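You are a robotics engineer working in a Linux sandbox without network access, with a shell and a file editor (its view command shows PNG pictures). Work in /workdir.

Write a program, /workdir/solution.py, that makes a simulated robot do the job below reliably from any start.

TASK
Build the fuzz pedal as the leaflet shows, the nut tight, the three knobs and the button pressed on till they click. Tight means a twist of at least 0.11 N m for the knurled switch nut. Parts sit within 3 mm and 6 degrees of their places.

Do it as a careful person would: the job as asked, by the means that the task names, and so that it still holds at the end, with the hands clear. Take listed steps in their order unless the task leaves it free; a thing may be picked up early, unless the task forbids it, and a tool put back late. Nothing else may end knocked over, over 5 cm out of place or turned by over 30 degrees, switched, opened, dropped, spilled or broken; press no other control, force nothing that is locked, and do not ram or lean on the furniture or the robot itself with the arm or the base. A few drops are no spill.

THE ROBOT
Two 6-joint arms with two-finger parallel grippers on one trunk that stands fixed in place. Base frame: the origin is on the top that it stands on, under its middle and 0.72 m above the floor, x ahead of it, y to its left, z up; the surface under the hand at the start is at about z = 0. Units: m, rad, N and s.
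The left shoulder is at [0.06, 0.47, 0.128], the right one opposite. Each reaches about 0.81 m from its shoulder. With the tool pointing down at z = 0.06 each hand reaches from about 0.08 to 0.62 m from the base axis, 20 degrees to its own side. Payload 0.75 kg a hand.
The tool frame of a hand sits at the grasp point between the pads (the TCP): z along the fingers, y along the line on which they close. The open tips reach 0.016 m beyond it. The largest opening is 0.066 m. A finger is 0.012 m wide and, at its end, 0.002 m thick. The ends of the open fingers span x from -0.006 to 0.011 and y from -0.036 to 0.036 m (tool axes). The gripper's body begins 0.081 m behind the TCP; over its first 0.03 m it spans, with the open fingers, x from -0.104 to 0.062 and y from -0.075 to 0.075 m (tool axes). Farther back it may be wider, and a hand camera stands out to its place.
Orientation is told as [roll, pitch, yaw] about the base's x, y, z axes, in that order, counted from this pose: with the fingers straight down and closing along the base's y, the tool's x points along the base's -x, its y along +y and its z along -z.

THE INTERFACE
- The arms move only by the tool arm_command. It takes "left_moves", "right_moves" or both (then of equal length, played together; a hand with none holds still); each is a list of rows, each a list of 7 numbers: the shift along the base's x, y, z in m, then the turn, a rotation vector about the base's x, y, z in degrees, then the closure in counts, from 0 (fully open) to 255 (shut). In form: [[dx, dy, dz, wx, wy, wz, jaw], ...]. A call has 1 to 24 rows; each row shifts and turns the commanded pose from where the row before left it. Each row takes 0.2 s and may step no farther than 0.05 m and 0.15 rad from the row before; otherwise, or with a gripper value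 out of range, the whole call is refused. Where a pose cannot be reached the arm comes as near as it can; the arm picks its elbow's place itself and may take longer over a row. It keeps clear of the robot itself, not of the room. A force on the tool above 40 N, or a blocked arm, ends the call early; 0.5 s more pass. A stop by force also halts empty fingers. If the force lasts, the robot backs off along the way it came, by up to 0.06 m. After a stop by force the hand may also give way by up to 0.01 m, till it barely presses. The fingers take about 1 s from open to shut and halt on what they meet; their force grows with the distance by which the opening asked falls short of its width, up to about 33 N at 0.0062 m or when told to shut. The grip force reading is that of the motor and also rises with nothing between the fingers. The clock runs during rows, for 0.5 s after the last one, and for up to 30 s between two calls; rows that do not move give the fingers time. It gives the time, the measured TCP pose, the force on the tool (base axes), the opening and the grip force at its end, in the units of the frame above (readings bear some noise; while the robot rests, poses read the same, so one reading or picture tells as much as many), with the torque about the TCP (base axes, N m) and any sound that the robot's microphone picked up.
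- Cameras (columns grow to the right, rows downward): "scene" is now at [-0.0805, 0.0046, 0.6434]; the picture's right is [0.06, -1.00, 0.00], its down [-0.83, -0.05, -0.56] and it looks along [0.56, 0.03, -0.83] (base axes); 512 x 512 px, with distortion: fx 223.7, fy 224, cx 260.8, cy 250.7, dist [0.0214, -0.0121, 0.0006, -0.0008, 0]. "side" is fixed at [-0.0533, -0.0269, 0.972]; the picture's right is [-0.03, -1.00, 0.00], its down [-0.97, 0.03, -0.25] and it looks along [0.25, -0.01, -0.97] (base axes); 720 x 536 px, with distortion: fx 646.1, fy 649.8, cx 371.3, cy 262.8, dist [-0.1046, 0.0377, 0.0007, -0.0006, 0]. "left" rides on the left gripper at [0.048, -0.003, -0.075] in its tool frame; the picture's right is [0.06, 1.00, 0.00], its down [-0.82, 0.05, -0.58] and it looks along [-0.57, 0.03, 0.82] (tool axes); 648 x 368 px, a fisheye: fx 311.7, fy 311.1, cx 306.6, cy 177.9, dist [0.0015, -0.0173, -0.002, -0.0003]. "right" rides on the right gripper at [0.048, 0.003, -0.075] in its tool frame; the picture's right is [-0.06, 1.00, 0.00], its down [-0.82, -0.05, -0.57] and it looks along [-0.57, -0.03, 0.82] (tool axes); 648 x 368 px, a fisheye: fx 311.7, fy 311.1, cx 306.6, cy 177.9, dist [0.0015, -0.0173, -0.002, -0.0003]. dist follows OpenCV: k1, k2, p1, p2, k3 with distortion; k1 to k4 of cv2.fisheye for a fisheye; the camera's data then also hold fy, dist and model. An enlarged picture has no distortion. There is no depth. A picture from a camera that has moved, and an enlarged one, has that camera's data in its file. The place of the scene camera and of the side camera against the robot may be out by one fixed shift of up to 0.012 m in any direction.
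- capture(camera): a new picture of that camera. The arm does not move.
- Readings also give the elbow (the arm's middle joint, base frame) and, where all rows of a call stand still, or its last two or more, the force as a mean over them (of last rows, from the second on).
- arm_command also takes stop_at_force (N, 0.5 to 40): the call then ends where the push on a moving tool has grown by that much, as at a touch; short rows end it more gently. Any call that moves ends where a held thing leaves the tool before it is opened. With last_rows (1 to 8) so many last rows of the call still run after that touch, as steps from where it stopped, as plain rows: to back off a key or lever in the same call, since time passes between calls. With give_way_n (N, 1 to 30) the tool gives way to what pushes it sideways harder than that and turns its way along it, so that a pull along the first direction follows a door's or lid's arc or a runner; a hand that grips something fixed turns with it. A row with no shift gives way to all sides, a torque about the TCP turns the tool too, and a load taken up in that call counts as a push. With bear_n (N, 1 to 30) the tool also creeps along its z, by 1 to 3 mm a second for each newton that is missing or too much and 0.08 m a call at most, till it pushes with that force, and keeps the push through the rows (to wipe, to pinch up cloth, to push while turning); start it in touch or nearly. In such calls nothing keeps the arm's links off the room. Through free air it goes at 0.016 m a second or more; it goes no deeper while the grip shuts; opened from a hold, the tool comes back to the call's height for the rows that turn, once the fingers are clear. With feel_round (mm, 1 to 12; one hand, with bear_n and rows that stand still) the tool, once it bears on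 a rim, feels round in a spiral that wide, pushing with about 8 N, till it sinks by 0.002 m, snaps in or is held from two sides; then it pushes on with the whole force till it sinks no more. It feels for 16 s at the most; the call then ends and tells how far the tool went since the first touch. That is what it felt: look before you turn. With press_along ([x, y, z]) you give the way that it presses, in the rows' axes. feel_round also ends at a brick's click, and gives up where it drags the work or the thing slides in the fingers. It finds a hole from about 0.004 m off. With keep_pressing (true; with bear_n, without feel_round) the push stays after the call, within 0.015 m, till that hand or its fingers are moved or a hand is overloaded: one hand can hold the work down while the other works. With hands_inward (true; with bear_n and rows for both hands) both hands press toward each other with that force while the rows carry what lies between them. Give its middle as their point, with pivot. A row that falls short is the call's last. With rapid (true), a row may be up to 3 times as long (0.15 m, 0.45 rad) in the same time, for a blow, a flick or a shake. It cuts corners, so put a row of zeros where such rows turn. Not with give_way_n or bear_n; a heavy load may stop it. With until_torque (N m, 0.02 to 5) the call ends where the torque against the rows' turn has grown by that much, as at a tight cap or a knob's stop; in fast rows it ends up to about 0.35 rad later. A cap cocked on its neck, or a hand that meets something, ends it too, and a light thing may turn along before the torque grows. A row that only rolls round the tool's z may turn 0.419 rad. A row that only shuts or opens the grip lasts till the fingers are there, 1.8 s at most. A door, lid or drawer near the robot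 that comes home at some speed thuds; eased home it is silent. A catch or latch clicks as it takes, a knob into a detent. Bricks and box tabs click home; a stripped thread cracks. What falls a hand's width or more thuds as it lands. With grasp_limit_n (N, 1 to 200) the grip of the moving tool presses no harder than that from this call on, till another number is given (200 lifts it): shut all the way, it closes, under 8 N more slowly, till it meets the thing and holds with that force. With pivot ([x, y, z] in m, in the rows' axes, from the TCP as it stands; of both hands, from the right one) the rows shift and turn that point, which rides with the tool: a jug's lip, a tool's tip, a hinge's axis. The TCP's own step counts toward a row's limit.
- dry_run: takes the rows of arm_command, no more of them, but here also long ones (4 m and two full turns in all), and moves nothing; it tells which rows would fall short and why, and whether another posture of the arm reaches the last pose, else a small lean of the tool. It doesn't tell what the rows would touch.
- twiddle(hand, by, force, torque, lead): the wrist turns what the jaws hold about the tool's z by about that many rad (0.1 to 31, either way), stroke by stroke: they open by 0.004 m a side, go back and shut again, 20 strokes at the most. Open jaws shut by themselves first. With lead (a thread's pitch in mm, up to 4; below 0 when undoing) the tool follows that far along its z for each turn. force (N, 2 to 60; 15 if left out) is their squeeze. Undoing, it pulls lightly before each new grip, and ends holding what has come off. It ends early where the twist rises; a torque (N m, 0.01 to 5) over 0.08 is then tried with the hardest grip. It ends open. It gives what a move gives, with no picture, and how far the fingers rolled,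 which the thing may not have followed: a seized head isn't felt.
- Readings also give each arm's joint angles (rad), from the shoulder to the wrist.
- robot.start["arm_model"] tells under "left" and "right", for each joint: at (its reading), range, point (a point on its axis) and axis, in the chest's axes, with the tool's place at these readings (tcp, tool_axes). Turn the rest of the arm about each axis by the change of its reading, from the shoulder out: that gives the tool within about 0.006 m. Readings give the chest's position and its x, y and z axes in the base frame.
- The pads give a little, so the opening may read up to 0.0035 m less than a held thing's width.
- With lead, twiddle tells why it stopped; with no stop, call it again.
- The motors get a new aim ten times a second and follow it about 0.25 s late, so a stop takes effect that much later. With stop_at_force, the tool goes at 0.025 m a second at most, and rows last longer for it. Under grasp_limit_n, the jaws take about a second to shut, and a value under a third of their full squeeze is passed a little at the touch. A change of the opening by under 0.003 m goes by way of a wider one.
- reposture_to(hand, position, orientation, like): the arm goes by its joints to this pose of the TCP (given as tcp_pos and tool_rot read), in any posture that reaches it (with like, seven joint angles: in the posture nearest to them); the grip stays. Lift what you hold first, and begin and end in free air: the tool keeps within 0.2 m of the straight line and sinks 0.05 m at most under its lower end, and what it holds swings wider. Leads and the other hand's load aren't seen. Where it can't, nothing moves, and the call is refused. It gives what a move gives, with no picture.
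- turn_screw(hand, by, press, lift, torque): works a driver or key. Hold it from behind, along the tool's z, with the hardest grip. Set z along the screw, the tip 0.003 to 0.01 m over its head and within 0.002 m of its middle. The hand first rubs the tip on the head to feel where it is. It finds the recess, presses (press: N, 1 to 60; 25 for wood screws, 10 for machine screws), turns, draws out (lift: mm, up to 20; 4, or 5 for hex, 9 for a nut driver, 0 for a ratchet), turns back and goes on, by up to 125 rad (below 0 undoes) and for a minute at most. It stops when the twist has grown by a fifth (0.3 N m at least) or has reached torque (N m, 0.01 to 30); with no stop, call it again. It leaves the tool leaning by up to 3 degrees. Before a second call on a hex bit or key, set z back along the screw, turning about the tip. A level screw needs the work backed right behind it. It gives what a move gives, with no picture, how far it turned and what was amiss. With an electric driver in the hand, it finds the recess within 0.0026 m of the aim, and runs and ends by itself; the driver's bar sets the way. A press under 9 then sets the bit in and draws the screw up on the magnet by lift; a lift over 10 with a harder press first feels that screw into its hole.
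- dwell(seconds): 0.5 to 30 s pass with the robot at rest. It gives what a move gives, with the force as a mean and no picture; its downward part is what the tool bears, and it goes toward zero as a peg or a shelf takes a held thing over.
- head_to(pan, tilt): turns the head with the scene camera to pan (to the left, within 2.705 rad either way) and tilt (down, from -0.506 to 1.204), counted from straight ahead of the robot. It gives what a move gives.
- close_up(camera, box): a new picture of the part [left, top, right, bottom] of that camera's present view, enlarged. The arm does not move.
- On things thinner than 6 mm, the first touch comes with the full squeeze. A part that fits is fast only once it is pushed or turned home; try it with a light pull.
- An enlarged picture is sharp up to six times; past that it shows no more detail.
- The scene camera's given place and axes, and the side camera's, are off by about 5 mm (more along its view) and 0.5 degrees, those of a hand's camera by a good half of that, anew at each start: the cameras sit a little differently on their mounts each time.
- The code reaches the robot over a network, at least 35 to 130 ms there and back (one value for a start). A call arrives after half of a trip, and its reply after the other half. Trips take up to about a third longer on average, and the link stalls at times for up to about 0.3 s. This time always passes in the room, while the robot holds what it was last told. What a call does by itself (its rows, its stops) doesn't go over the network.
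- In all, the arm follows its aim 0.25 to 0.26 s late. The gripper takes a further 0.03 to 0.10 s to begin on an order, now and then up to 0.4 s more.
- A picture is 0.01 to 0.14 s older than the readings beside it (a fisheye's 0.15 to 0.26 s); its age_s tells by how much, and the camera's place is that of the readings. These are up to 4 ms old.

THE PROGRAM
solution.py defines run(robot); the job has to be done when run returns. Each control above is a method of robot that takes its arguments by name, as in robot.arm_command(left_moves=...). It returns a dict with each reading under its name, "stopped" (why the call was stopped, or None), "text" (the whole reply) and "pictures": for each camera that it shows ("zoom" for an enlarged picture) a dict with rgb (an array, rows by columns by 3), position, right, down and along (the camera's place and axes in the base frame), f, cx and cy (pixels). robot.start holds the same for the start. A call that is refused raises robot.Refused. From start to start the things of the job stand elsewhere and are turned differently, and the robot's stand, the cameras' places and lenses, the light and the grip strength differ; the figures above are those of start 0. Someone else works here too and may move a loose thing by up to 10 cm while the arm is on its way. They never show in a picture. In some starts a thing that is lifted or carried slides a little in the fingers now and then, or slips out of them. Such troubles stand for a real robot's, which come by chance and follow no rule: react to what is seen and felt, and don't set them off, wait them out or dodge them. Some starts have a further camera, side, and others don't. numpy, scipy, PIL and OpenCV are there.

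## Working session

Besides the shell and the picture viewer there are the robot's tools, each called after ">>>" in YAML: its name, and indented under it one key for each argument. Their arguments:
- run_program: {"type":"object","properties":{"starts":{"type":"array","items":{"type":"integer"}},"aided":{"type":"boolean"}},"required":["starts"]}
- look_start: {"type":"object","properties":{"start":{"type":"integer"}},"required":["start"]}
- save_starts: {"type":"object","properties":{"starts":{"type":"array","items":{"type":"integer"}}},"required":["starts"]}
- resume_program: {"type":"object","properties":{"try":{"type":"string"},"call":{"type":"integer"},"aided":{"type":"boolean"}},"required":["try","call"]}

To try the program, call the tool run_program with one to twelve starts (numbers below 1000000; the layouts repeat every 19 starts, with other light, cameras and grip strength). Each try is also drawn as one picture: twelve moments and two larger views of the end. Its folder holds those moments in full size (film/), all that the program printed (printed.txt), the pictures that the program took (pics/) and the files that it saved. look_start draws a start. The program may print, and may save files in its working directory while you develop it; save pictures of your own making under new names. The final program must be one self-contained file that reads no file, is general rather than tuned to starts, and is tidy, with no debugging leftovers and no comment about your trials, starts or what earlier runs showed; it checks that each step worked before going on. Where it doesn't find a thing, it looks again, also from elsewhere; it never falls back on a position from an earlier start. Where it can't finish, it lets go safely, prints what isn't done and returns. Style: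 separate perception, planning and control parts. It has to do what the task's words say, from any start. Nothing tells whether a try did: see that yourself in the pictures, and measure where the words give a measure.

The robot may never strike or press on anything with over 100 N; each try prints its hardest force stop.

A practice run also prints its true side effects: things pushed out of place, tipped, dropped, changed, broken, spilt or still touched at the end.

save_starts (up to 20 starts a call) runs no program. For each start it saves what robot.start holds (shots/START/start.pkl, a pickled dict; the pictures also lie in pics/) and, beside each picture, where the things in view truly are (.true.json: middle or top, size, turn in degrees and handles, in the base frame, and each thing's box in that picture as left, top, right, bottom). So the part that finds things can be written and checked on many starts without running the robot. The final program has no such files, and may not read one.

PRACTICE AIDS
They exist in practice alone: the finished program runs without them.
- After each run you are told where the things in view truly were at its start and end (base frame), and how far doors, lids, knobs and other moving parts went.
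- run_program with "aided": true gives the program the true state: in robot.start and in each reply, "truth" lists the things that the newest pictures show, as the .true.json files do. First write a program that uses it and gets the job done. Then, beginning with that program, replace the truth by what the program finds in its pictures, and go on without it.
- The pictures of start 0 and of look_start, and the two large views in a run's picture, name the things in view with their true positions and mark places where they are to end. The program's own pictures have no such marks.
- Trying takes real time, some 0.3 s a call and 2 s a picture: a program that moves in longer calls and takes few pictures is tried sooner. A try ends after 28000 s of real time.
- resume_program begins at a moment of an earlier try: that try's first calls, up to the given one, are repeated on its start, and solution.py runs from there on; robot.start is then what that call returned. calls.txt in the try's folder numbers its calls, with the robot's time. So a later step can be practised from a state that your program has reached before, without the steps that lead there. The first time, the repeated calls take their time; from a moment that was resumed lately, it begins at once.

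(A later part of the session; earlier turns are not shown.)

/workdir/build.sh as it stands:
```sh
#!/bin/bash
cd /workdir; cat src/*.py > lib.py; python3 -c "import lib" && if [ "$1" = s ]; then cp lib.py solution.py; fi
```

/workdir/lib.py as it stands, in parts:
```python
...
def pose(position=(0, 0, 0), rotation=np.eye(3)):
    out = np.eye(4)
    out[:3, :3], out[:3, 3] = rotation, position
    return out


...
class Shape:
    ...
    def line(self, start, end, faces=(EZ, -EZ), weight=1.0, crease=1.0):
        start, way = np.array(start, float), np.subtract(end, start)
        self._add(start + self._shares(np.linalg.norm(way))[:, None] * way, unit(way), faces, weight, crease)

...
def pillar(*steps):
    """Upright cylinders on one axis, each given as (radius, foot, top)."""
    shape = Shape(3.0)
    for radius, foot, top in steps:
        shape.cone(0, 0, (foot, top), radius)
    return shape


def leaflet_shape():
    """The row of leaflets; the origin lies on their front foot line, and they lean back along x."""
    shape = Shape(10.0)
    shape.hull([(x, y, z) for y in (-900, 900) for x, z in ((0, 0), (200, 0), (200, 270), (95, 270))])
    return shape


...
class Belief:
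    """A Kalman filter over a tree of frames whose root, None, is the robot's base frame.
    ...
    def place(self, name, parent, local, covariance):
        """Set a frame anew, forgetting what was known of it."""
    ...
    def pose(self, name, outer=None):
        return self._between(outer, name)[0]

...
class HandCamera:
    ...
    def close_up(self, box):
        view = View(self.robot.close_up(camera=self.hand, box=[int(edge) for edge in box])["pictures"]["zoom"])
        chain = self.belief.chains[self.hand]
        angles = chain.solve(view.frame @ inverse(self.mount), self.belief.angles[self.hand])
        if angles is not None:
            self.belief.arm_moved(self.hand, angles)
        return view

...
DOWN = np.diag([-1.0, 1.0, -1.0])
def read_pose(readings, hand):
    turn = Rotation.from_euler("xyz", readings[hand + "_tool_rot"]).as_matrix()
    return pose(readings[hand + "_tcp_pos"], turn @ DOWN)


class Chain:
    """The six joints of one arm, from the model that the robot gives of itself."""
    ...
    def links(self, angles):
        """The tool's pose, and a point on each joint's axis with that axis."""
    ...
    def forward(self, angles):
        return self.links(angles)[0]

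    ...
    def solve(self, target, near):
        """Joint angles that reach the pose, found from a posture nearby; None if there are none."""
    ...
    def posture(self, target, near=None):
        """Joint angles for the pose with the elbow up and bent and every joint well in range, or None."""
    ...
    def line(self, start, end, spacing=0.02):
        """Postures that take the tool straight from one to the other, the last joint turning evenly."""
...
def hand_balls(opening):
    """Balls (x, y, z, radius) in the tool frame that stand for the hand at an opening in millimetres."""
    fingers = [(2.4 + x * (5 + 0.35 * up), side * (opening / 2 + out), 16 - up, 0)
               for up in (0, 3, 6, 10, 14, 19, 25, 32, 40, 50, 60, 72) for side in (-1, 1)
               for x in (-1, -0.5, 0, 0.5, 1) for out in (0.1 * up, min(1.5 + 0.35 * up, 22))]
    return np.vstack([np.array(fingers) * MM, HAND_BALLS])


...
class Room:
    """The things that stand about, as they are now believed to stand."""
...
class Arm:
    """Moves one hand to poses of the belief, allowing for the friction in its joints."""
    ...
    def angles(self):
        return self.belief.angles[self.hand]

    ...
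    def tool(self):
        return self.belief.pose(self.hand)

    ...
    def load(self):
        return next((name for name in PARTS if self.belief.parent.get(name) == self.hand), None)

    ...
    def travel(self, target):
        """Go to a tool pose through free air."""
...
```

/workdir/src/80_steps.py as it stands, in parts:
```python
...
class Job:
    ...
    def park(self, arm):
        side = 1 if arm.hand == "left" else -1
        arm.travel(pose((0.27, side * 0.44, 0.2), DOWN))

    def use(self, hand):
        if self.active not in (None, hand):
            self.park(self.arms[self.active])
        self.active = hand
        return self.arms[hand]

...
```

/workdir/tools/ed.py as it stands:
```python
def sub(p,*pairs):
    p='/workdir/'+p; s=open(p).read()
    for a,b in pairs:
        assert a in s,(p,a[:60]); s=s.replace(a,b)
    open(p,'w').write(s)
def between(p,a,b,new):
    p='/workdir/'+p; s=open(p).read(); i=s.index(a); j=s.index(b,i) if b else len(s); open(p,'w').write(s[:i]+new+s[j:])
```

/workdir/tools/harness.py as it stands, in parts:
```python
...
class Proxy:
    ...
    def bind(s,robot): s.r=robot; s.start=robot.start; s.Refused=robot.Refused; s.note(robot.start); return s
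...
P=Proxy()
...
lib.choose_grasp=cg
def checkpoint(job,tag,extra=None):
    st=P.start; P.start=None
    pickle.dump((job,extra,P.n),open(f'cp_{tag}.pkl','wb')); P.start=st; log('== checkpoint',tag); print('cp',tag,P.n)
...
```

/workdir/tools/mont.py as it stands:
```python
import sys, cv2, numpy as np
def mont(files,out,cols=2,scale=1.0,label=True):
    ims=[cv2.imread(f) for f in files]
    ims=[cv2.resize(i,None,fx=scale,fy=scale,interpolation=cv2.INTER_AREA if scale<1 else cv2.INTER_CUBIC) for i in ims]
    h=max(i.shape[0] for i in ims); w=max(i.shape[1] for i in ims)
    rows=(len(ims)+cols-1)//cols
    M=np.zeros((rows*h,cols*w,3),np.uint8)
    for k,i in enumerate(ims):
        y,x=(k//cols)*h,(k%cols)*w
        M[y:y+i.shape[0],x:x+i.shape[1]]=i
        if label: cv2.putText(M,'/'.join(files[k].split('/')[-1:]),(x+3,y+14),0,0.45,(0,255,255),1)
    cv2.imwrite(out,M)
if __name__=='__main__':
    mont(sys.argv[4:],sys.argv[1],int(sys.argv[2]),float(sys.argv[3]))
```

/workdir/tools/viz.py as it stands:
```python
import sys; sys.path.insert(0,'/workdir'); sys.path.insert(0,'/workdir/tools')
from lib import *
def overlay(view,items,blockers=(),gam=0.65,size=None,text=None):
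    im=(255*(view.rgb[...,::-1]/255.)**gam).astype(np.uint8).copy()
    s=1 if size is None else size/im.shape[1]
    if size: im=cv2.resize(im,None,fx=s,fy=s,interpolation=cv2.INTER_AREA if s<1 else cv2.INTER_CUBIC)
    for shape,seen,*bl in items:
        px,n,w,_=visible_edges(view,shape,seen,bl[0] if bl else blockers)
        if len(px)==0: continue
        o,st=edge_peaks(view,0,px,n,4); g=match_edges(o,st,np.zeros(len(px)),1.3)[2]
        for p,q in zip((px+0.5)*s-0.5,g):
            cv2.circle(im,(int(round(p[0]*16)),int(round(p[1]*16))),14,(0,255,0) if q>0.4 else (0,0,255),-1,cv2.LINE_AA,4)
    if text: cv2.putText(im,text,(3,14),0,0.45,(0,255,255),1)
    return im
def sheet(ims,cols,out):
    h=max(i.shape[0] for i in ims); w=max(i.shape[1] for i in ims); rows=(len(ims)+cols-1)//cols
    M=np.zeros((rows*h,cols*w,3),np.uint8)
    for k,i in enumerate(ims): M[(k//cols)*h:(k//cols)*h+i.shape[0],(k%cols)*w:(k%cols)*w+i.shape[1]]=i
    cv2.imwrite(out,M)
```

```bash
cd /workdir; cat runs/010_start7/solution.py; head -14 runs/010_start7/log.txt | cut -c1-200; cat runs/008_start19/solution.py | head -40; python3 - <<'E'
import pickle,numpy as np
for s in range(19):
    d=pickle.load(open(f'/workdir/shots/{s}/start.pkl','rb'))
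    print(s,d['left_tcp_pos'],d['right_tcp_pos'],d['chest position'],d['head pan, tilt'],list(d['pictures']))
E
```

```text
import sys; sys.path.insert(0,'/workdir/tools')
from harness import *
def insert(job,name):
    arm,grasp=job.pick(name,job.goals_for(name)); checkpoint(job,name+'_held',(arm.hand,grasp))
    job.line_up(arm,grasp); log('lined up',rel(job,name)); checkpoint(job,name+'_lined',(arm.hand,grasp))
    arm.glide(job.holding_at(arm,job.seat(arm,grasp),-0.002),0.02,still=1); log('down',rel(job,name))
    job.belief.loosen('base',spread(np.array([1,1,0])*MM,np.array([0,0,1])*DEG)); job.belief.loosen(name,spread(.7*MM,2*DEG))
    arm.camera.look(name,*job.landmarks()); log('looked',rel(job,name),true_rel(name))
    job.release(arm,'base'); arm.camera.look(name,*job.landmarks()); log('released',rel(job,name),true_rel(name)); calib(job)
    checkpoint(job,name)
def run(robot):
    job=Job(P.bind(robot)); fake_survey(job); job.lies_flat('base')
    for h in HANDS:
        arm=job.arms[h]; job.park(arm)
    for h in HANDS:
        arm=job.use(h); arm.travel(ready_pose(h,.22,.1,.12)); log('fingers',arm.camera.find_fingers()); arm.camera.look('base')
    fake_survey(job,['base']); job.lies_flat('base'); checkpoint(job,'start')
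    for name in('battery','board','shell'): insert(job,name)
[1] t=1 head_to r 0  {'pan': 0.0, 'tilt': 1.1} p [339.5 -96.2 212.7] F [4.8, 5.1, 4.9] Tz -0.01 w 66.0 0.0  
[3] t=4  l 10 [-104.3  251.8  -11.9]  p [267.1 438.9 206.9] F [8.7, -2.1, 3.3] Tz 0.01 w 65.9 0.1  left joints allow a turn about the tool's z of: [3.142, -2.793]
[4] t=7  r 12 [ -72.1 -344.8  -11.4]  p [ 268.4 -439.7  208.3] F [8.6, 1.3, 3.0] Tz -0.02 w 66.0 0.0  right joints allow a turn about the tool's z of: [2.793, -3.142]
[5] t=10  l 12 [ -47.4 -340.3  -88.2]  p [219.3 100.9 111.8] F [-4.8, 9.6, -1.8] Tz 0.03 w 65.9 0.0  left joints allow a turn about the tool's z of: [3.316, -2.618]
[6]    fit left 0.95 137 innov [ 1.   1.5  5.  -0.   0.3  0.3] sd [3.5 3.5 3.5 0.4 0.4 0.4] 0.5s
[6] fingers True
[7]    fit base 0.69 264 innov [-2.  -2.5  0.3  0.   0.5  1. ] sd [15.5 14.1 11.1  2.3  2.7  4. ] 0.5s
[8] t=14  l 12 [ 50.7 341.6  91.8]  p [268.9 444.3 204.1] F [-0.3, -1.1, -7.0] Tz 0.06 w 65.9 0.0  left joints allow a turn about the tool's z of: [3.142, -2.793]
[9] t=17  r 12 [-47.8 338.9 -90.6]  p [ 217.7 -106.5  112.7] F [-4.4, -11.3, -2.9] Tz 0.0 w 66.0 0.0  right joints allow a turn about the tool's z of: [2.618, -3.316]
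[10]    fit right 0.98 136 innov [ 5.3 -2.   1.  -0.1  0.1 -0.4] sd [3.5 3.5 3.5 0.4 0.4 0.4] 0.1s
[10] fingers True
[11]    fit base 0.76 44 innov [ 11.9  12.4 -10.4   2.5  -1.2   1. ] sd [15.5 15.2 15.   2.3  2.7  3.2] 0.3s
[12] t=19 head_to r 0  {'pan': 0.0, 'tilt': 1.1} p [ 217.8 -106.2  112.9] F [-4.6, -10.5, -1.4] Tz -0.03 w 66.0 0.0  
[13] == checkpoint start
import sys, os; sys.path.insert(0,'/workdir/tools'); sys.path.insert(0,'/workdir')
from dev import *
import lib
def run(robot):
    S=int(os.getcwd().split('start')[-1])
    d=Dev(robot); d.park(); d.st=robot.head_to(pan=0.0,tilt=1.1)
    c=d.shot('scene',tag='whole'); f=c['f']
    for u,v,hf in ((-.48,-.01,.3),(0,-.01,.3),(.48,-.01,.3),(0,-.5,.6)):
        d.shot('scene',[c['cx']+f*(u-hf),max(0,c['cy']+f*(v-hf)),c['cx']+f*(u+hf),c['cy']+f*(v+hf)],'tile')
    for h in ('left','right'): d.shot(h,[150,20,460,330],'fingers')
    d.save(); pickle.dump({k:v for k,v in robot.start.items()},open('start.pkl','wb'))
    if S not in (19,20): return
    steps=[]
    for h,g in (('left',1),) if S==19 else (('right',-1),):
        ch=lib.Chain(robot.start,h)
        d.go(h,[0.22,0.02*g,0.12],down(-g*45),hold=3)
        q=ch.solve(lib.read_pose(d.st,h),np.array(d.st[h+'_joint angles'])[ch.used]); cmd=ch.forward(q)
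        for j in range(6):
            a=(0.003,0.004,0.005,0.005,0.005,0.005)[j]
            for k,sg in enumerate([1]*8+[-1]*14+[1]*6+[0]*2):
                q=q.copy(); q[j]+=a*sg; T=ch.forward(q)
                d.rel(h,T[:3,3]-cmd[:3,3],Lg(T[:3,:3]@cmd[:3,:3].T)); cmd=T
                steps.append((h,j,q,{k:v for k,v in d.st.items() if k!='pictures'}))
    pickle.dump(steps,open('steps.pkl','wb'))
0 [0.2886, -0.0031, 0.2117] [0.2885, -0.3031, 0.3172] [-0.0, -0.0001, 0.1279] [0.058, 0.977] ['scene', 'right', 'left', 'side']
1 [0.3146, 0.2761, 0.3226] [0.3415, -0.0895, 0.2126] [-0.0, -0.0002, 0.1279] [0.195, 1.073] ['scene', 'right', 'left', 'side']
2 [0.3706, 0.1907, 0.2131] [0.2634, -0.1176, 0.2139] [0.0001, -0.0001, 0.1281] [0.098, 1.127] ['scene', 'right', 'left', 'side']
3 [0.3521, 0.0256, 0.2116] [0.3882, -0.3144, 0.2145] [-0.0001, -0.0001, 0.1279] [0.147, 1.115] ['scene', 'right', 'left', 'side']
4 [0.3374, 0.1014, 0.2127] [0.3081, -0.1714, 0.2432] [0.0, -0.0, 0.128] [0.059, 1.082] ['scene', 'right', 'left', 'side']
5 [0.3057, 0.1771, 0.2521] [0.285, -0.0432, 0.2591] [-0.0001, 0.0, 0.1279] [0.115, 1.075] ['scene', 'right', 'left', 'side']
6 [0.3374, 0.1033, 0.2505] [0.2598, -0.1246, 0.2762] [0.0, 0.0001, 0.128] [0.162, 1.134] ['scene', 'right', 'left', 'side']
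7 [0.3717, 0.1892, 0.2133] [0.3395, -0.0962, 0.2128] [-0.0001, 0.0, 0.1279] [0.164, 1.073] ['scene', 'right', 'left', 'side']
8 [0.3245, 0.1367, 0.2134] [0.3752, -0.1821, 0.2136] [0.0, -0.0002, 0.128] [0.124, 1.077] ['scene', 'right', 'left', 'side']
9 [0.3286, 0.1277, 0.2687] [0.3265, -0.1331, 0.2138] [-0.0, 0.0001, 0.128] [0.143, 0.946] ['scene', 'right', 'left', 'side']
10 [0.3269, 0.1313, 0.2132] [0.3383, -0.0995, 0.2453] [0.0, 0.0, 0.1281] [0.265, 1.117] ['scene', 'right', 'left', 'side']
11 [0.3952, 0.4697, 0.2033] [0.279, -0.3118, 0.308] [-0.0, 0.0001, 0.128] [0.117, 0.97] ['scene', 'right', 'left', 'side']
12 [0.3178, 0.1532, 0.236] [0.4309, -0.2154, 0.2413] [-0.0001, 0.0001, 0.128] [0.061, 1.201] ['scene', 'right', 'left', 'side']
13 [0.3444, 0.0754, 0.2399] [0.3735, -0.1847, 0.2133] [0.0002, -0.0001, 0.1282] [0.225, 0.976] ['scene', 'right', 'left', 'side']
14 [0.3498, 0.0402, 0.2121] [0.4626, -0.261, 0.252] [0.0, 0.0001, 0.128] [-0.115, 1.061] ['scene', 'right', 'left', 'side']
15 [0.2877, -0.0104, 0.2122] [0.3392, -0.4662, 0.3089] [0.0001, 0.0, 0.128] [-0.12, 1.127] ['scene', 'right', 'left', 'side']
16 [0.3781, 0.1753, 0.213] [0.3291, -0.1264, 0.2132] [-0.0, -0.0001, 0.1282] [0.305, 1.056] ['scene', 'right', 'left', 'side']
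17 [0.3484, 0.0535, 0.2127] [0.4439, -0.3294, 0.2139] [-0.0002, 0.0, 0.1279] [0.021, 0.962] ['scene', 'right', 'left', 'side']
18 [0.3363, 0.1056, 0.2529] [0.2445, -0.1538, 0.2141] [0.0001, 0.0001, 0.128] [-0.087, 1.094] ['scene', 'right', 'left', 'side']
```

```bash
cd /workdir; ls runs/003_start1/pics | head -30; python3 tools/mont.py v/a.jpg 3 0.62 runs/003_start1/pics/00[567]_*.png runs/003_start2/pics/00[567]_*.png; python3 -c "
import cv2; print(cv2.imread('/workdir/v/a.jpg').shape)"
```

```text
000_left.json
000_left.png
000_right.json
000_right.png
000_scene.json
000_scene.png
000_side.json
000_side.png
004_scene.json
004_scene.png
005_zoom.json
005_zoom.png
006_zoom.json
006_zoom.png
007_zoom.json
007_zoom.png
008_zoom.json
008_zoom.png
(634, 951, 3)
```

View /workdir/v/a.jpg

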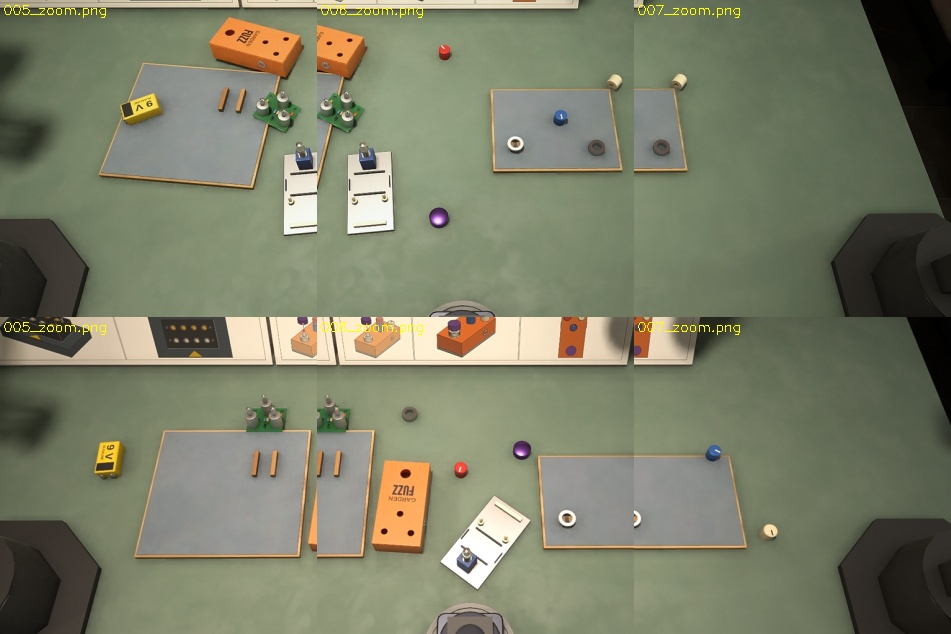

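```bash
cd /workdir; cat > tools/t_first.py <<'E'
import sys,pickle,json,glob; sys.path.insert(0,'/workdir')
from lib import *
for s in range(19):
    d=pickle.load(open(f'/workdir/shots/{s}/start.pkl','rb')); T={}
    for f in glob.glob(f'/workdir/shots/{s}/pics/*.true.json'):
        for t in json.load(open(f))['things']: T[t['name']]=t
    B=Belief(); m=T['boom microphone']['centre']
    B.shapes['mic']=pillar((23,225,350),(20,350,470)); B.place('mic',None,pose([*m[:2],0]),np.eye(6))
    B.shapes['leaf']=leaflet_shape(); B.place('leaf',None,pose([T['pedal leaflet']['centre'][0]-.1,0,0]),np.eye(6))
    R=Room(B); out=[]
    for h,g in(('left',1),('right',-1)):
        ch=Chain(d,h); q=ch.solve(read_pose(d,h),np.array(d[h+'_joint angles'])[ch.used]); p=ch.forward(q)[:3,3]
        gap=lambda a:min(R.gap(ch.forward(a),hand_balls(66),.2),R.gap(pose(),np.c_[np.linspace(*ch.links(a)[1][[4,2]],8),np.full(8,.045)],.2))
        res=[gap(q)]
        for way in([(0.27,g*.44,.2)],[(0.2,g*max(g*p[1],.0),p[2]),(0.2,g*.3,.2),(0.27,g*.44,.2)],[(0.2,g*max(g*p[1],.0)+g*.06,p[2]),(0.2,g*.3,.2),(0.27,g*.44,.2)]):
            a=q; G=1
            try:
                for w in way:
                    b=ch.posture(pose(w,DOWN)); G=min(G,*map(gap,ch.line(a,b))); a=b
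            except Exception as e: G=np.nan
            res.append(G)
        out.append((p.round(2).tolist(),(np.array(res)*1000).round().tolist()))
    print(s,m[:2],out[1],out[0][1])
E
python3 tools/t_first.py
```

```text
0 [0.38, -0.17] ([0.29, -0.3, 0.32], [66.0, 77.0, 76.0, 84.0]) [90.0, 106.0, 103.0, 108.0]
1 [0.48, -0.12] ([0.34, -0.09, 0.21], [12.0, 9.0, 28.0, 26.0]) [200.0, 200.0, 200.0, 200.0]
2 [0.38, -0.17] ([0.26, -0.12, 0.21], [8.0, -18.0, 19.0, 9.0]) [34.0, 40.0, 52.0, 50.0]
3 [0.48, -0.22] ([0.39, -0.31, 0.21], [34.0, 51.0, 39.0, 45.0]) [146.0, 149.0, 164.0, 162.0]
4 [0.48, -0.17] ([0.31, -0.17, 0.24], [38.0, 42.0, 56.0, 54.0]) [160.0, 163.0, 178.0, 176.0]
5 [0.43, -0.12] ([0.28, -0.04, 0.26], [46.0, 14.0, 58.0, 49.0]) [156.0, 157.0, 172.0, 170.0]
6 [0.48, -0.12] ([0.26, -0.12, 0.28], [86.0, 87.0, 107.0, 99.0]) [167.0, 175.0, 178.0, 184.0]
7 [0.48, -0.12] ([0.34, -0.1, 0.21], [11.0, 10.0, 30.0, 26.0]) [127.0, 134.0, 146.0, 144.0]
8 [0.48, -0.12] ([0.38, -0.18, 0.21], [7.0, 27.0, 18.0, 22.0]) [172.0, 175.0, 189.0, 189.0]
9 [0.48, -0.12] ([0.33, -0.13, 0.21], [20.0, 28.0, 38.0, 37.0]) [186.0, 188.0, 200.0, 200.0]
10 [0.48, -0.12] ([0.34, -0.1, 0.25], [11.0, 12.0, 30.0, 26.0]) [170.0, 173.0, 187.0, 185.0]Traceback (most recent call last):
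  File "/workdir/tools/t_first.py", line 9, in <module>
    B.shapes['leaf']=leaflet_shape(); B.place('leaf',None,pose([T['pedal leaflet']['centre'][0]-.1,0,0]),np.eye(6))
                                                                ~^^^^^^^^^^^^^^^^^
KeyError: 'pedal leaflet'
```

```bash
cd /workdir; python3 - <<'E'
import sys; sys.path.insert(0,'tools')
from ed import *
sub('src/80_steps.py',('''    def use(self, hand):''','''    def clear_view(self):
        """From the start: draw each hand back, away from what hangs over the table, and park it."""
        for hand, arm in self.arms.items():
            side = 1 if hand == "left" else -1
            _, y, z = arm.tool[:3, 3]
            if side * y < 0.3:
                arm.travel(pose((0.2, y, z), DOWN))
                arm.travel(pose((0.2, side * 0.3, 0.2), DOWN))
            self.park(arm)

    def use(self, hand):'''))
sub('tools/harness.py',('''def checkpoint(''','''MOVES=[]; _send=Arm.send
def send(self,aims,still=0,**o):
    rec=dict(h=self.hand,q0=self.angles.copy(),a0=self.aim.copy(),aims=np.array(aims),still=still,o=o,load=self.load,sag=self.sag.copy(),n=P.n)
    try: return _send(self,aims,still,**o)
    finally:
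        rec.update(q1=self.angles.copy(),F=self.force,stop=self.reply['stopped']); pickle.dump(rec,MOVEF); MOVEF.flush()
MOVEF=open('moves.pkl','wb'); Arm.send=send
def checkpoint('''))
E
./build.sh; cat > solution.py <<'E'
import sys; sys.path.insert(0,'/workdir/tools')
from harness import *
def run(robot):
    job=Job(P.bind(robot)); job.clear_view(); P.head_to(pan=0.0,tilt=1.1)
    c=P.capture(camera='scene')['pictures']['scene']; f=c['f']; pics=[c]
    for u,v,hf in ((-.48,-.01,.3),(0,-.01,.3),(.48,-.01,.3),(0,-.5,.6)):
        pics.append(P.close_up(camera='scene',box=[int(e) for e in(c['cx']+f*(u-hf),max(0,c['cy']+f*(v-hf)),c['cx']+f*(u+hf),c['cy']+f*(v+hf))])['pictures']['zoom'])
    pickle.dump((pics,P.truth,{k:v for k,v in robot.start.items()}),open('survey.pkl','wb'))
E
```

```text
(no output)
```

>>> run_program:
  starts: [4,5,6,9,10,11,12,13,14,15,16,17]
  aided: true

```text
start 4: the program ran to its end; ended at 15 s after 12 calls; force stops 0; side effects: none; picture: runs/021_start4/film.png
truly, at the start (base frame, m): pedal base middle [0.218, 0.029, 0.029], turned -70.0 degrees; block battery middle [0.22, 0.138, 0.014], turned 16.0 degrees; circuit board middle [0.379, 0.333, 0.025], turned -140.0 degrees; pedal shell middle [0.422, 0.018, 0.014], turned -148.0 degrees; nylon washer middle [0.26, -0.12, 0.017], turned -90.0 degrees; knurled switch nut middle [0.229, -0.182, 0.012], turned 142.0 degrees; footswitch button middle [0.232, -0.308, 0.006], turned -144.0 degrees; blue pedal knob middle [0.207, -0.058, 0.008], turned -53.0 degrees; red pedal knob middle [0.48, -0.282, 0.008], turned -13.0 degrees; cream pedal knob middle [0.418, -0.236, 0.008], turned 72.0 degrees; boom microphone middle [0.48, -0.17, 0.287], turned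 90.0 degrees; knob board middle [0.29, -0.175, 0.008], turned -90.0 degrees; case board middle [0.323, 0.234, 0.008], turned -92.0 degrees; pedal leaflet middle [0.604, -0.02, 0.133], turned -90.0 degrees; pickup leaflet middle [0.604, 0.405, 0.133], turned -90.0 degrees
truly, at the end (base frame, m): pedal base middle [0.218, 0.029, 0.029], turned -70.0 degrees; block battery middle [0.22, 0.138, 0.014], turned 16.0 degrees; circuit board middle [0.379, 0.333, 0.025], turned -140.0 degrees; pedal shell middle [0.422, 0.018, 0.014], turned -148.0 degrees; nylon washer middle [0.26, -0.12, 0.017], turned -90.0 degrees; knurled switch nut middle [0.229, -0.182, 0.012], turned 142.0 degrees; footswitch button middle [0.232, -0.308, 0.006], turned -144.0 degrees; blue pedal knob middle [0.207, -0.058, 0.008], turned -53.0 degrees; red pedal knob middle [0.48, -0.282, 0.008], turned -13.0 degrees; cream pedal knob middle [0.418, -0.236, 0.008], turned 72.0 degrees; case board middle [0.323, 0.234, 0.008], turned -92.0 degrees; knob board middle [0.29, -0.175, 0.008], turned -90.0 degrees; pickup leaflet middle [0.604, 0.405, 0.133], turned -90.0 degrees; boom microphone middle [0.48, -0.17, 0.287], turned 90.0 degrees

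start 5: the program ran to its end; ended at 15 s after 12 calls; force stops 0; side effects: none; picture: runs/021_start5/film.png
truly, at the start (base frame, m): pedal base middle [0.158, 0.067, 0.029], turned 103.0 degrees; block battery middle [0.158, 0.26, 0.015], turned -31.0 degrees; circuit board middle [0.306, 0.436, 0.017], turned 84.0 degrees; pedal shell middle [0.355, 0.174, 0.014], turned -51.0 degrees; nylon washer middle [0.21, -0.07, 0.017], turned -90.0 degrees; knurled switch nut middle [0.237, -0.308, 0.004], turned 110.0 degrees; footswitch button middle [0.38, -0.112, 0.006], turned 159.0 degrees; blue pedal knob middle [0.281, -0.253, 0.008], turned 70.0 degrees; red pedal knob middle [0.154, -0.118, 0.008], turned 124.0 degrees; cream pedal knob middle [0.249, -0.045, 0.016], turned -81.0 degrees; boom microphone middle [0.43, -0.12, 0.287], turned 90.0 degrees; knob board middle [0.24, -0.125, 0.008], turned -90.0 degrees; case board middle [0.252, 0.302, 0.008], turned -85.0 degrees; pedal leaflet middle [0.554, 0.03, 0.133], turned -90.0 degrees; pickup leaflet middle [0.554, 0.455, 0.133], turned -90.0 degrees
truly, at the end (base frame, m): pedal base middle [0.158, 0.067, 0.029], turned 103.0 degrees; block battery middle [0.158, 0.26, 0.015], turned -31.0 degrees; circuit board middle [0.306, 0.436, 0.017], turned 84.0 degrees; pedal shell middle [0.355, 0.174, 0.014], turned -51.0 degrees; nylon washer middle [0.21, -0.07, 0.017], turned -90.0 degrees; knurled switch nut middle [0.237, -0.308, 0.004], turned 110.0 degrees; footswitch button middle [0.38, -0.112, 0.006], turned 159.0 degrees; blue pedal knob middle [0.281, -0.253, 0.008], turned 70.0 degrees; red pedal knob middle [0.154, -0.118, 0.008], turned 124.0 degrees; cream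 pedal knob middle [0.249, -0.045, 0.016], turned -81.0 degrees; case board middle [0.252, 0.302, 0.008], turned -85.0 degrees; pickup leaflet middle [0.554, 0.455, 0.133], turned -90.0 degrees; boom microphone middle [0.43, -0.12, 0.287], turned 90.0 degrees; knob board middle [0.24, -0.125, 0.008], turned -90.0 degrees

start 6: the program ran to its end; ended at 14 s after 12 calls; force stops 0; side effects: none; picture: runs/021_start6/film.png
truly, at the start (base frame, m): pedal base middle [0.326, 0.065, 0.029], turned 138.0 degrees; block battery middle [0.131, 0.06, 0.009], turned 62.0 degrees; circuit board middle [0.304, 0.207, 0.025], turned -75.0 degrees; pedal shell middle [0.291, 0.361, 0.022], turned -26.0 degrees; nylon washer middle [0.26, -0.07, 0.017], turned -90.0 degrees; knurled switch nut middle [0.466, 0.084, 0.004], turned 133.0 degrees; footswitch button middle [0.433, -0.031, 0.006], turned -133.0 degrees; blue pedal knob middle [0.369, -0.029, 0.008], turned -40.0 degrees; red pedal knob middle [0.215, -0.264, 0.008], turned -27.0 degrees; cream pedal knob middle [0.397, -0.098, 0.008], turned 55.0 degrees; boom microphone middle [0.48, -0.12, 0.287], turned 90.0 degrees; knob board middle [0.29, -0.125, 0.008], turned -90.0 degrees; case board middle [0.353, 0.292, 0.008], turned -87.0 degrees; pedal leaflet middle [0.604, 0.03, 0.133], turned -90.0 degrees
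truly, at the end (base frame, m): pedal base middle [0.326, 0.065, 0.029], turned 138.0 degrees; block battery middle [0.131, 0.06, 0.009], turned 62.0 degrees; circuit board middle [0.304, 0.207, 0.025], turned -75.0 degrees; pedal shell middle [0.291, 0.361, 0.022], turned -26.0 degrees; nylon washer middle [0.26, -0.07, 0.017], turned -90.0 degrees; knurled switch nut middle [0.466, 0.084, 0.004], turned 133.0 degrees; footswitch button middle [0.433, -0.031, 0.006], turned -133.0 degrees; blue pedal knob middle [0.369, -0.029, 0.008], turned -40.0 degrees; red pedal knob middle [0.215, -0.264, 0.008], turned -27.0 degrees; cream pedal knob middle [0.397, -0.098, 0.008], turned 55.0 degrees; case board middle [0.353, 0.292, 0.008], turned -87.0 degrees; pickup leaflet middle [0.604, 0.455, 0.133], turned -90.0 degrees; knob board middle [0.29, -0.125, 0.008], turned -90.0 degrees; boom microphone middle [0.48, -0.12, 0.287], turned 90.0 degrees

start 9: the program ran to its end; ended at 16 s after 12 calls; force stops 0; side effects: none; picture: runs/021_start9/film.png
truly, at the start (base frame, m): pedal base middle [0.268, 0.052, 0.029], turned -17.0 degrees; block battery middle [0.299, 0.275, 0.017], turned 43.0 degrees; circuit board middle [0.427, 0.071, 0.017], turned -94.0 degrees; pedal shell middle [0.429, 0.225, 0.019], turned -34.0 degrees; nylon washer middle [0.26, -0.07, 0.017], turned -90.0 degrees; knurled switch nut middle [0.42, -0.097, 0.004], turned -111.0 degrees; footswitch button middle [0.406, -0.011, 0.006], turned 7.0 degrees; blue pedal knob middle [0.361, -0.257, 0.008], turned 50.0 degrees; red pedal knob middle [0.207, -0.053, 0.008], turned -19.0 degrees; cream pedal knob middle [0.231, -0.275, 0.008], turned -159.0 degrees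; boom microphone middle [0.48, -0.12, 0.287], turned 90.0 degrees; knob board middle [0.29, -0.125, 0.008], turned -90.0 degrees; case board middle [0.325, 0.276, 0.008], turned -124.0 degrees; pedal leaflet middle [0.604, 0.03, 0.133], turned -90.0 degrees
truly, at the end (base frame, m): pedal base middle [0.268, 0.052, 0.029], turned -17.0 degrees; block battery middle [0.299, 0.275, 0.017], turned 43.0 degrees; circuit board middle [0.427, 0.071, 0.017], turned -94.0 degrees; pedal shell middle [0.429, 0.225, 0.019], turned -34.0 degrees; nylon washer middle [0.26, -0.07, 0.017], turned -90.0 degrees; knurled switch nut middle [0.42, -0.097, 0.004], turned -111.0 degrees; footswitch button middle [0.406, -0.011, 0.006], turned 7.0 degrees; blue pedal knob middle [0.361, -0.257, 0.008], turned 50.0 degrees; red pedal knob middle [0.207, -0.053, 0.008], turned -19.0 degrees; cream pedal knob middle [0.231, -0.275, 0.008], turned -159.0 degrees; case board middle [0.325, 0.276, 0.008], turned -124.0 degrees; pickup leaflet middle [0.604, 0.455, 0.133], turned -90.0 degrees; knob board middle [0.29, -0.125, 0.008], turned -90.0 degrees; boom microphone middle [0.48, -0.12, 0.287], turned 90.0 degrees

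start 10: the program ran to its end; ended at 16 s after 12 calls; force stops 0; side effects: none; picture: runs/021_start10/film.png
truly, at the start (base frame, m): pedal base middle [0.317, 0.095, 0.029], turned 97.0 degrees; block battery middle [0.199, 0.125, 0.009], turned -19.0 degrees; circuit board middle [0.459, 0.234, 0.021], turned -79.0 degrees; pedal shell middle [0.297, 0.379, 0.022], turned 82.0 degrees; nylon washer middle [0.26, -0.07, 0.017], turned -90.0 degrees; knurled switch nut middle [0.144, 0.002, 0.004], turned -174.0 degrees; footswitch button middle [0.356, 0.023, 0.006], turned -26.0 degrees; blue pedal knob middle [0.087, -0.142, 0.008], turned -48.0 degrees; red pedal knob middle [0.332, -0.268, 0.008], turned -45.0 degrees; cream pedal knob middle [0.474, -0.16, 0.008], turned -25.0 degrees; boom microphone middle [0.48, -0.12, 0.287], turned 90.0 degrees; knob board middle [0.29, -0.125, 0.008], turned -90.0 degrees; case board middle [0.333, 0.31, 0.008], turned -79.0 degrees; pedal leaflet middle [0.604, 0.03, 0.133], turned -90.0 degrees; pickup leaflet middle [0.604, 0.455, 0.133], turned -90.0 degrees
truly, at the end (base frame, m): pedal base middle [0.317, 0.095, 0.029], turned 97.0 degrees; block battery middle [0.199, 0.125, 0.009], turned -19.0 degrees; circuit board middle [0.459, 0.234, 0.021], turned -79.0 degrees; pedal shell middle [0.297, 0.379, 0.022], turned 82.0 degrees; nylon washer middle [0.26, -0.07, 0.017], turned -90.0 degrees; knurled switch nut middle [0.144, 0.002, 0.004], turned -174.0 degrees; footswitch button middle [0.356, 0.023, 0.006], turned -26.0 degrees; blue pedal knob middle [0.087, -0.142, 0.008], turned -48.0 degrees; red pedal knob middle [0.332, -0.268, 0.008], turned -45.0 degrees;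 cream pedal knob middle [0.474, -0.16, 0.008], turned -25.0 degrees; case board middle [0.333, 0.31, 0.008], turned -79.0 degrees; pickup leaflet middle [0.604, 0.455, 0.133], turned -90.0 degrees; knob board middle [0.29, -0.125, 0.008], turned -90.0 degrees; boom microphone middle [0.48, -0.12, 0.287], turned 90.0 degrees

start 11: the program ran to its end; ended at 6 s after 8 calls; force stops 0; side effects: none; picture: runs/021_start11/film.png
truly, at the start (base frame, m): pedal base middle [0.383, -0.111, 0.029], turned -92.0 degrees; block battery middle [0.371, -0.009, 0.009], turned -164.0 degrees; circuit board middle [0.216, 0.059, 0.017], turned -46.0 degrees; pedal shell middle [0.263, 0.38, 0.02], turned -86.0 degrees; nylon washer middle [0.21, -0.12, 0.017], turned -90.0 degrees; knurled switch nut middle [0.191, -0.311, 0.004], turned 54.0 degrees; footswitch button middle [0.185, -0.269, 0.01], turned -3.0 degrees; blue pedal knob middle [0.114, 0.045, 0.008], turned -180.0 degrees; red pedal knob middle [0.386, -0.276, 0.008], turned 155.0 degrees; cream pedal knob middle [0.375, -0.203, 0.008], turned -161.0 degrees; pickup leaflet middle [0.554, 0.405, 0.133], turned -90.0 degrees; boom microphone middle [0.43, -0.17, 0.287], turned 90.0 degrees; case board middle [0.251, 0.259, 0.008], turned -97.0 degrees; knob board middle [0.24, -0.175, 0.008], turned -90.0 degrees
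truly, at the end (base frame, m): pedal base middle [0.383, -0.111, 0.029], turned -92.0 degrees; block battery middle [0.371, -0.009, 0.009], turned -164.0 degrees; circuit board middle [0.216, 0.059, 0.017], turned -46.0 degrees; pedal shell middle [0.263, 0.38, 0.02], turned -86.0 degrees; nylon washer middle [0.21, -0.12, 0.017], turned -90.0 degrees; knurled switch nut middle [0.191, -0.311, 0.004], turned 54.0 degrees; footswitch button middle [0.185, -0.269, 0.01], turned -3.0 degrees; blue pedal knob middle [0.114, 0.045, 0.008], turned -180.0 degrees; red pedal knob middle [0.386, -0.276, 0.008], turned 155.0 degrees; cream pedal knob middle [0.375, -0.203, 0.008], turned -161.0 degrees; case board middle [0.251, 0.259, 0.008], turned -97.0 degrees; pickup leaflet middle [0.554, 0.405, 0.133], turned -90.0 degrees; boom microphone middle [0.43, -0.17, 0.287], turned 90.0 degrees; knob board middle [0.24, -0.175, 0.008], turned -90.0 degrees

start 12: the program ran to its end; ended at 15 s after 12 calls; force stops 0; side effects: none; picture: runs/021_start12/film.png
truly, at the start (base frame, m): pedal base middle [0.098, 0.104, 0.029], turned 115.0 degrees; block battery middle [0.31, -0.021, 0.009], turned -54.0 degrees; circuit board middle [0.167, -0.008, 0.017], turned 180.0 degrees; pedal shell middle [0.318, 0.334, 0.021], turned -66.0 degrees; nylon washer middle [0.16, -0.07, 0.017], turned -90.0 degrees; knurled switch nut middle [0.161, -0.27, 0.004], turned -133.0 degrees; footswitch button middle [0.307, -0.266, 0.006], turned -71.0 degrees; blue pedal knob middle [0.233, 0.034, 0.008], turned -97.0 degrees; red pedal knob middle [0.301, 0.121, 0.008], turned -46.0 degrees; cream pedal knob middle [0.198, 0.048, 0.008], turned 165.0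 degrees; boom microphone middle [0.38, -0.12, 0.287], turned 90.0 degrees; pedal leaflet middle [0.504, 0.03, 0.133], turned -90.0 degrees; case board middle [0.215, 0.289, 0.008], turned -90.0 degrees; knob board middle [0.19, -0.125, 0.008], turned -90.0 degrees; pickup leaflet middle [0.504, 0.455, 0.133], turned -90.0 degrees
truly, at the end (base frame, m): pedal base middle [0.098, 0.104, 0.029], turned 115.0 degrees; block battery middle [0.31, -0.021, 0.009], turned -54.0 degrees; circuit board middle [0.167, -0.008, 0.017], turned 180.0 degrees; pedal shell middle [0.318, 0.334, 0.021], turned -66.0 degrees; nylon washer middle [0.16, -0.07, 0.017], turned -90.0 degrees; knurled switch nut middle [0.161, -0.27, 0.004], turned -133.0 degrees; footswitch button middle [0.307, -0.266, 0.006], turned -71.0 degrees; blue pedal knob middle [0.233, 0.034, 0.008], turned -97.0 degrees; red pedal knob middle [0.301, 0.121, 0.008], turned -46.0 degrees; cream pedal knob middle [0.198, 0.048, 0.008], turned 165.0 degrees; case board middle [0.215, 0.289, 0.008], turned -90.0 degrees; pickup leaflet middle [0.504, 0.455, 0.133], turned -90.0 degrees; boom microphone middle [0.38, -0.12, 0.287], turned 90.0 degrees; knob board middle [0.19, -0.125, 0.008], turned -90.0 degrees

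start 13: the program ran to its end; ended at 15 s after 12 calls; force stops 0; side effects: none; picture: runs/021_start13/film.png
truly, at the start (base frame, m): pedal base middle [0.389, -0.106, 0.029], turned -169.0 degrees; block battery middle [0.093, 0.039, 0.009], turned 11.0 degrees; circuit board middle [0.333, 0.199, 0.025], turned 100.0 degrees; pedal shell middle [0.2, 0.36, 0.022], turned 178.0 degrees; nylon washer middle [0.21, -0.07, 0.017], turned -90.0 degrees; knurled switch nut middle [0.309, 0.077, 0.004], turned -133.0 degrees; footswitch button middle [0.073, 0.099, 0.006], turned -158.0 degrees; blue pedal knob middle [0.123, 0.161, 0.008], turned 29.0 degrees; red pedal knob middle [0.3, -0.258, 0.008], turned -31.0 degrees; cream pedal knob middle [0.256, 0.078, 0.008], turned 91.0 degrees; boom microphone middle [0.43, -0.12, 0.287], turned 90.0 degrees; pedal leaflet middle [0.554, 0.03, 0.133], turned -90.0 degrees; knob board middle [0.24, -0.125, 0.008], turned -90.0 degrees; case board middle [0.255, 0.28, 0.008], turned -90.0 degrees
truly, at the end (base frame, m): pedal base middle [0.389, -0.106, 0.029], turned -169.0 degrees; block battery middle [0.093, 0.039, 0.009], turned 11.0 degrees; circuit board middle [0.333, 0.199, 0.025], turned 100.0 degrees; pedal shell middle [0.2, 0.36, 0.022], turned 178.0 degrees; nylon washer middle [0.21, -0.07, 0.017], turned -90.0 degrees; knurled switch nut middle [0.309, 0.077, 0.004], turned -133.0 degrees; footswitch button middle [0.073, 0.099, 0.006], turned -158.0 degrees; blue pedal knob middle [0.123, 0.161, 0.008], turned 29.0 degrees; red pedal knob middle [0.3, -0.258, 0.008], turned -31.0 degrees; cream pedal knob middle [0.256, 0.078, 0.008], turned 91.0 degrees; case board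 middle [0.255, 0.28, 0.008], turned -90.0 degrees; pickup leaflet middle [0.554, 0.455, 0.133], turned -90.0 degrees; boom microphone middle [0.43, -0.12, 0.287], turned 90.0 degrees; knob board middle [0.24, -0.125, 0.008], turned -90.0 degrees

start 14: the program ran to its end; ended at 15 s after 12 calls; force stops 0; side effects: none; picture: runs/021_start14/film.png
truly, at the start (base frame, m): pedal base middle [0.14, 0.016, 0.029], turned 93.0 degrees; block battery middle [0.351, 0.147, 0.009], turned -118.0 degrees; circuit board middle [0.325, -0.066, 0.017], turned -62.0 degrees; pedal shell middle [0.132, 0.202, 0.022], turned -23.0 degrees; nylon washer middle [0.15, -0.12, 0.017], turned -86.0 degrees; knurled switch nut middle [0.292, -0.214, 0.004], turned 29.0 degrees; footswitch button middle [0.141, -0.191, 0.014], turned 42.0 degrees; blue pedal knob middle [0.086, -0.053, 0.008], turned -82.0 degrees; red pedal knob middle [0.223, 0.099, 0.008], turned 120.0 degrees; cream pedal knob middle [0.114, -0.288, 0.008], turned 163.0 degrees; boom microphone middle [0.38, -0.17, 0.287], turned 90.0 degrees; pedal leaflet middle [0.504, -0.02, 0.133], turned -90.0 degrees; case board middle [0.205, 0.23, 0.008], turned -90.0 degrees; knob board middle [0.183, -0.173, 0.008], turned -86.0 degrees; pickup leaflet middle [0.504, 0.405, 0.133], turned -90.0 degrees
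truly, at the end (base frame, m): pedal base middle [0.14, 0.016, 0.029], turned 93.0 degrees; block battery middle [0.351, 0.147, 0.009], turned -118.0 degrees; circuit board middle [0.325, -0.066, 0.017], turned -62.0 degrees; pedal shell middle [0.132, 0.202, 0.022], turned -23.0 degrees; nylon washer middle [0.15, -0.12, 0.017], turned -86.0 degrees; knurled switch nut middle [0.292, -0.214, 0.004], turned 29.0 degrees; footswitch button middle [0.141, -0.191, 0.014], turned 42.0 degrees; blue pedal knob middle [0.086, -0.053, 0.008], turned -82.0 degrees; red pedal knob middle [0.223, 0.099, 0.008], turned 120.0 degrees; cream pedal knob middle [0.114, -0.288, 0.008], turned 163.0 degrees; pickup leaflet middle [0.504, 0.405, 0.133], turned -90.0 degrees; case board middle [0.205, 0.23, 0.008], turned -90.0 degrees; boom microphone middle [0.38, -0.17, 0.287], turned 90.0 degrees; knob board middle [0.183, -0.173, 0.008], turned -86.0 degrees

start 15: the program ran to its end; ended at 11 s after 10 calls; force stops 0; side effects: none; picture: runs/021_start15/film.png
truly, at the start (base frame, m): pedal base middle [0.342, -0.034, 0.029], turned -94.0 degrees; block battery middle [0.17, -0.107, 0.009], turned -126.0 degrees; circuit board middle [0.255, -0.187, 0.031], turned 164.0 degrees; pedal shell middle [0.422, 0.207, 0.02], turned 74.0 degrees; nylon washer middle [0.263, -0.161, 0.017], turned -88.0 degrees; knurled switch nut middle [0.323, -0.343, 0.004], turned 16.0 degrees; footswitch button middle [0.271, -0.368, 0.006], turned -54.0 degrees; blue pedal knob middle [0.413, -0.132, 0.008], turned 14.0 degrees; red pedal knob middle [0.167, 0.018, 0.008], turned -145.0 degrees; cream pedal knob middle [0.069, -0.18, 0.008], turned 164.0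 degrees; boom microphone middle [0.48, -0.22, 0.287], turned 90.0 degrees; knob board middle [0.29, -0.225, 0.008], turned -90.0 degrees; case board middle [0.306, 0.218, 0.008], turned -107.0 degrees; pedal leaflet middle [0.604, -0.07, 0.133], turned -90.0 degrees
truly, at the end (base frame, m): pedal base middle [0.342, -0.034, 0.029], turned -94.0 degrees; block battery middle [0.17, -0.107, 0.009], turned -126.0 degrees; circuit board middle [0.255, -0.187, 0.031], turned 164.0 degrees; pedal shell middle [0.422, 0.207, 0.02], turned 74.0 degrees; nylon washer middle [0.263, -0.161, 0.017], turned -88.0 degrees; knurled switch nut middle [0.323, -0.343, 0.004], turned 16.0 degrees; footswitch button middle [0.271, -0.368, 0.006], turned -54.0 degrees; blue pedal knob middle [0.413, -0.132, 0.008], turned 14.0 degrees; red pedal knob middle [0.167, 0.018, 0.008], turned -145.0 degrees; cream pedal knob middle [0.069, -0.18, 0.008], turned 164.0 degrees; knob board middle [0.29, -0.225, 0.008], turned -90.0 degrees; case board middle [0.306, 0.218, 0.008], turned -107.0 degrees; boom microphone middle [0.48, -0.22, 0.287], turned 90.0 degrees; pickup leaflet middle [0.604, 0.355, 0.133], turned -90.0 degrees

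start 16: the program ran to its end; ended at 15 s after 12 calls; force stops 0; side effects: none; picture: runs/021_start16/film.png
truly, at the start (base frame, m): pedal base middle [0.431, -0.035, 0.029], turned 87.0 degrees; block battery middle [0.263, 0.067, 0.009], turned 119.0 degrees; circuit board middle [0.186, 0.256, 0.021], turned -133.0 degrees; pedal shell middle [0.37, 0.384, 0.022], turned -48.0 degrees; nylon washer middle [0.26, -0.07, 0.017], turned -90.0 degrees; knurled switch nut middle [0.268, 0.122, 0.004], turned 1.0 degrees; footswitch button middle [0.207, 0.093, 0.006], turned -164.0 degrees; blue pedal knob middle [0.1, 0.055, 0.008], turned 102.0 degrees; red pedal knob middle [0.114, -0.11, 0.008], turned 129.0 degrees; cream pedal knob middle [0.28, -0.127, 0.016], turned 0.0 degrees; boom microphone middle [0.48, -0.12, 0.287], turned 90.0 degrees; knob board middle [0.29, -0.125, 0.008], turned -90.0 degrees; case board middle [0.312, 0.297, 0.008], turned -100.0 degrees; pedal leaflet middle [0.604, 0.03, 0.133], turned -90.0 degrees; pickup leaflet middle [0.604, 0.455, 0.133], turned -90.0 degrees
truly, at the end (base frame, m): pedal base middle [0.431, -0.035, 0.029], turned 87.0 degrees; block battery middle [0.263, 0.067, 0.009], turned 119.0 degrees; circuit board middle [0.186, 0.256, 0.021], turned -133.0 degrees; pedal shell middle [0.37, 0.384, 0.022], turned -48.0 degrees; nylon washer middle [0.26, -0.07, 0.017], turned -90.0 degrees; knurled switch nut middle [0.268, 0.122, 0.004], turned 1.0 degrees; footswitch button middle [0.207, 0.093, 0.006], turned -164.0 degrees; blue pedal knob middle [0.1, 0.055, 0.008], turned 102.0 degrees; red pedal knob middle [0.114, -0.11, 0.008], turned 129.0 degrees; cream pedal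 knob middle [0.28, -0.127, 0.016], turned 0.0 degrees; case board middle [0.312, 0.297, 0.008], turned -100.0 degrees; pickup leaflet middle [0.604, 0.455, 0.133], turned -90.0 degrees; knob board middle [0.29, -0.125, 0.008], turned -90.0 degrees; boom microphone middle [0.48, -0.12, 0.287], turned 90.0 degrees

start 17: the program ran to its end; ended at 12 s after 10 calls; force stops 0; side effects: none; picture: runs/021_start17/film.png
truly, at the start (base frame, m): pedal base middle [0.155, -0.031, 0.029], turned 171.0 degrees; block battery middle [0.295, -0.105, 0.009], turned 177.0 degrees; circuit board middle [0.28, 0.096, 0.028], turned 77.0 degrees; pedal shell middle [0.118, 0.24, 0.021], turned 7.0 degrees; nylon washer middle [0.16, -0.17, 0.017], turned -90.0 degrees; knurled switch nut middle [0.236, 0.022, 0.004], turned -139.0 degrees; footswitch button middle [0.361, -0.12, 0.006], turned 121.0 degrees; blue pedal knob middle [0.171, -0.303, 0.016], turned 24.0 degrees; red pedal knob middle [0.371, -0.236, 0.008], turned 15.0 degrees; cream pedal knob middle [0.105, -0.27, 0.008], turned 28.0 degrees; boom microphone middle [0.38, -0.22, 0.287], turned 90.0 degrees; pedal leaflet middle [0.504, -0.07, 0.133], turned -90.0 degrees; case board middle [0.211, 0.179, 0.008], turned -89.0 degrees; knob board middle [0.19, -0.225, 0.008], turned -90.0 degrees; pickup leaflet middle [0.504, 0.355, 0.133], turned -90.0 degrees
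truly, at the end (base frame, m): pedal base middle [0.155, -0.031, 0.029], turned 171.0 degrees; block battery middle [0.295, -0.105, 0.009], turned 177.0 degrees; circuit board middle [0.28, 0.096, 0.028], turned 77.0 degrees; pedal shell middle [0.118, 0.24, 0.021], turned 7.0 degrees; nylon washer middle [0.16, -0.17, 0.017], turned -90.0 degrees; knurled switch nut middle [0.236, 0.022, 0.004], turned -139.0 degrees; footswitch button middle [0.361, -0.12, 0.006], turned 121.0 degrees; blue pedal knob middle [0.171, -0.303, 0.016], turned 24.0 degrees; red pedal knob middle [0.371, -0.236, 0.008], turned 15.0 degrees; cream pedal knob middle [0.105, -0.27, 0.008], turned 28.0 degrees; boom microphone middle [0.38, -0.22, 0.287], turned 90.0 degrees; pickup leaflet middle [0.504, 0.355, 0.133], turned -90.0 degrees; knob board middle [0.19, -0.225, 0.008], turned -90.0 degrees; case board middle [0.211, 0.179, 0.008], turned -89.0 degrees
```

```bash
cd /workdir; cat > tools/sdata.py <<'E'
import sys,pickle,json,glob,os; sys.path.insert(0,'/workdir')
import numpy as np
def load_all():
    """{tag:(pics [whole,t1,t2,t3,upper], truth dict, start)}"""
    out={}
    for f in sorted(glob.glob('/workdir/runs/*/survey.pkl')):
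        out[f.split('/')[-2]]=pickle.load(open(f,'rb'))
    return out
E
python3 - <<'E'
import sys; sys.path.insert(0,'/workdir/tools')
from sdata import *; from viz import *
D=load_all()
sheet([cv2.resize(D[k][0][4]['rgb'][130:430,:,::-1],None,fx=.62,fy=.62,interpolation=cv2.INTER_AREA) for k in list(D)[:12]],3,'/workdir/v/a.jpg')
p=D['021_start4'][0]; print([(q['rgb'].shape,round(q['f']),round(q['cx']),round(q['cy'])) for q in p],p[1]['position'],p[1]['along'],p[2]['along'])
E
```

```text
[((512, 512, 3), 251, 261, 251), ((512, 512, 3), 856, 665, 267), ((512, 512, 3), 854, 257, 267), ((512, 512, 3), 856, -151, 267), ((512, 512, 3), 429, 257, 448)] [-0.0899 -0.      0.6342] [ 4.527e-01 -1.000e-04 -8.917e-01] [ 4.527e-01 -1.000e-04 -8.917e-01]
```

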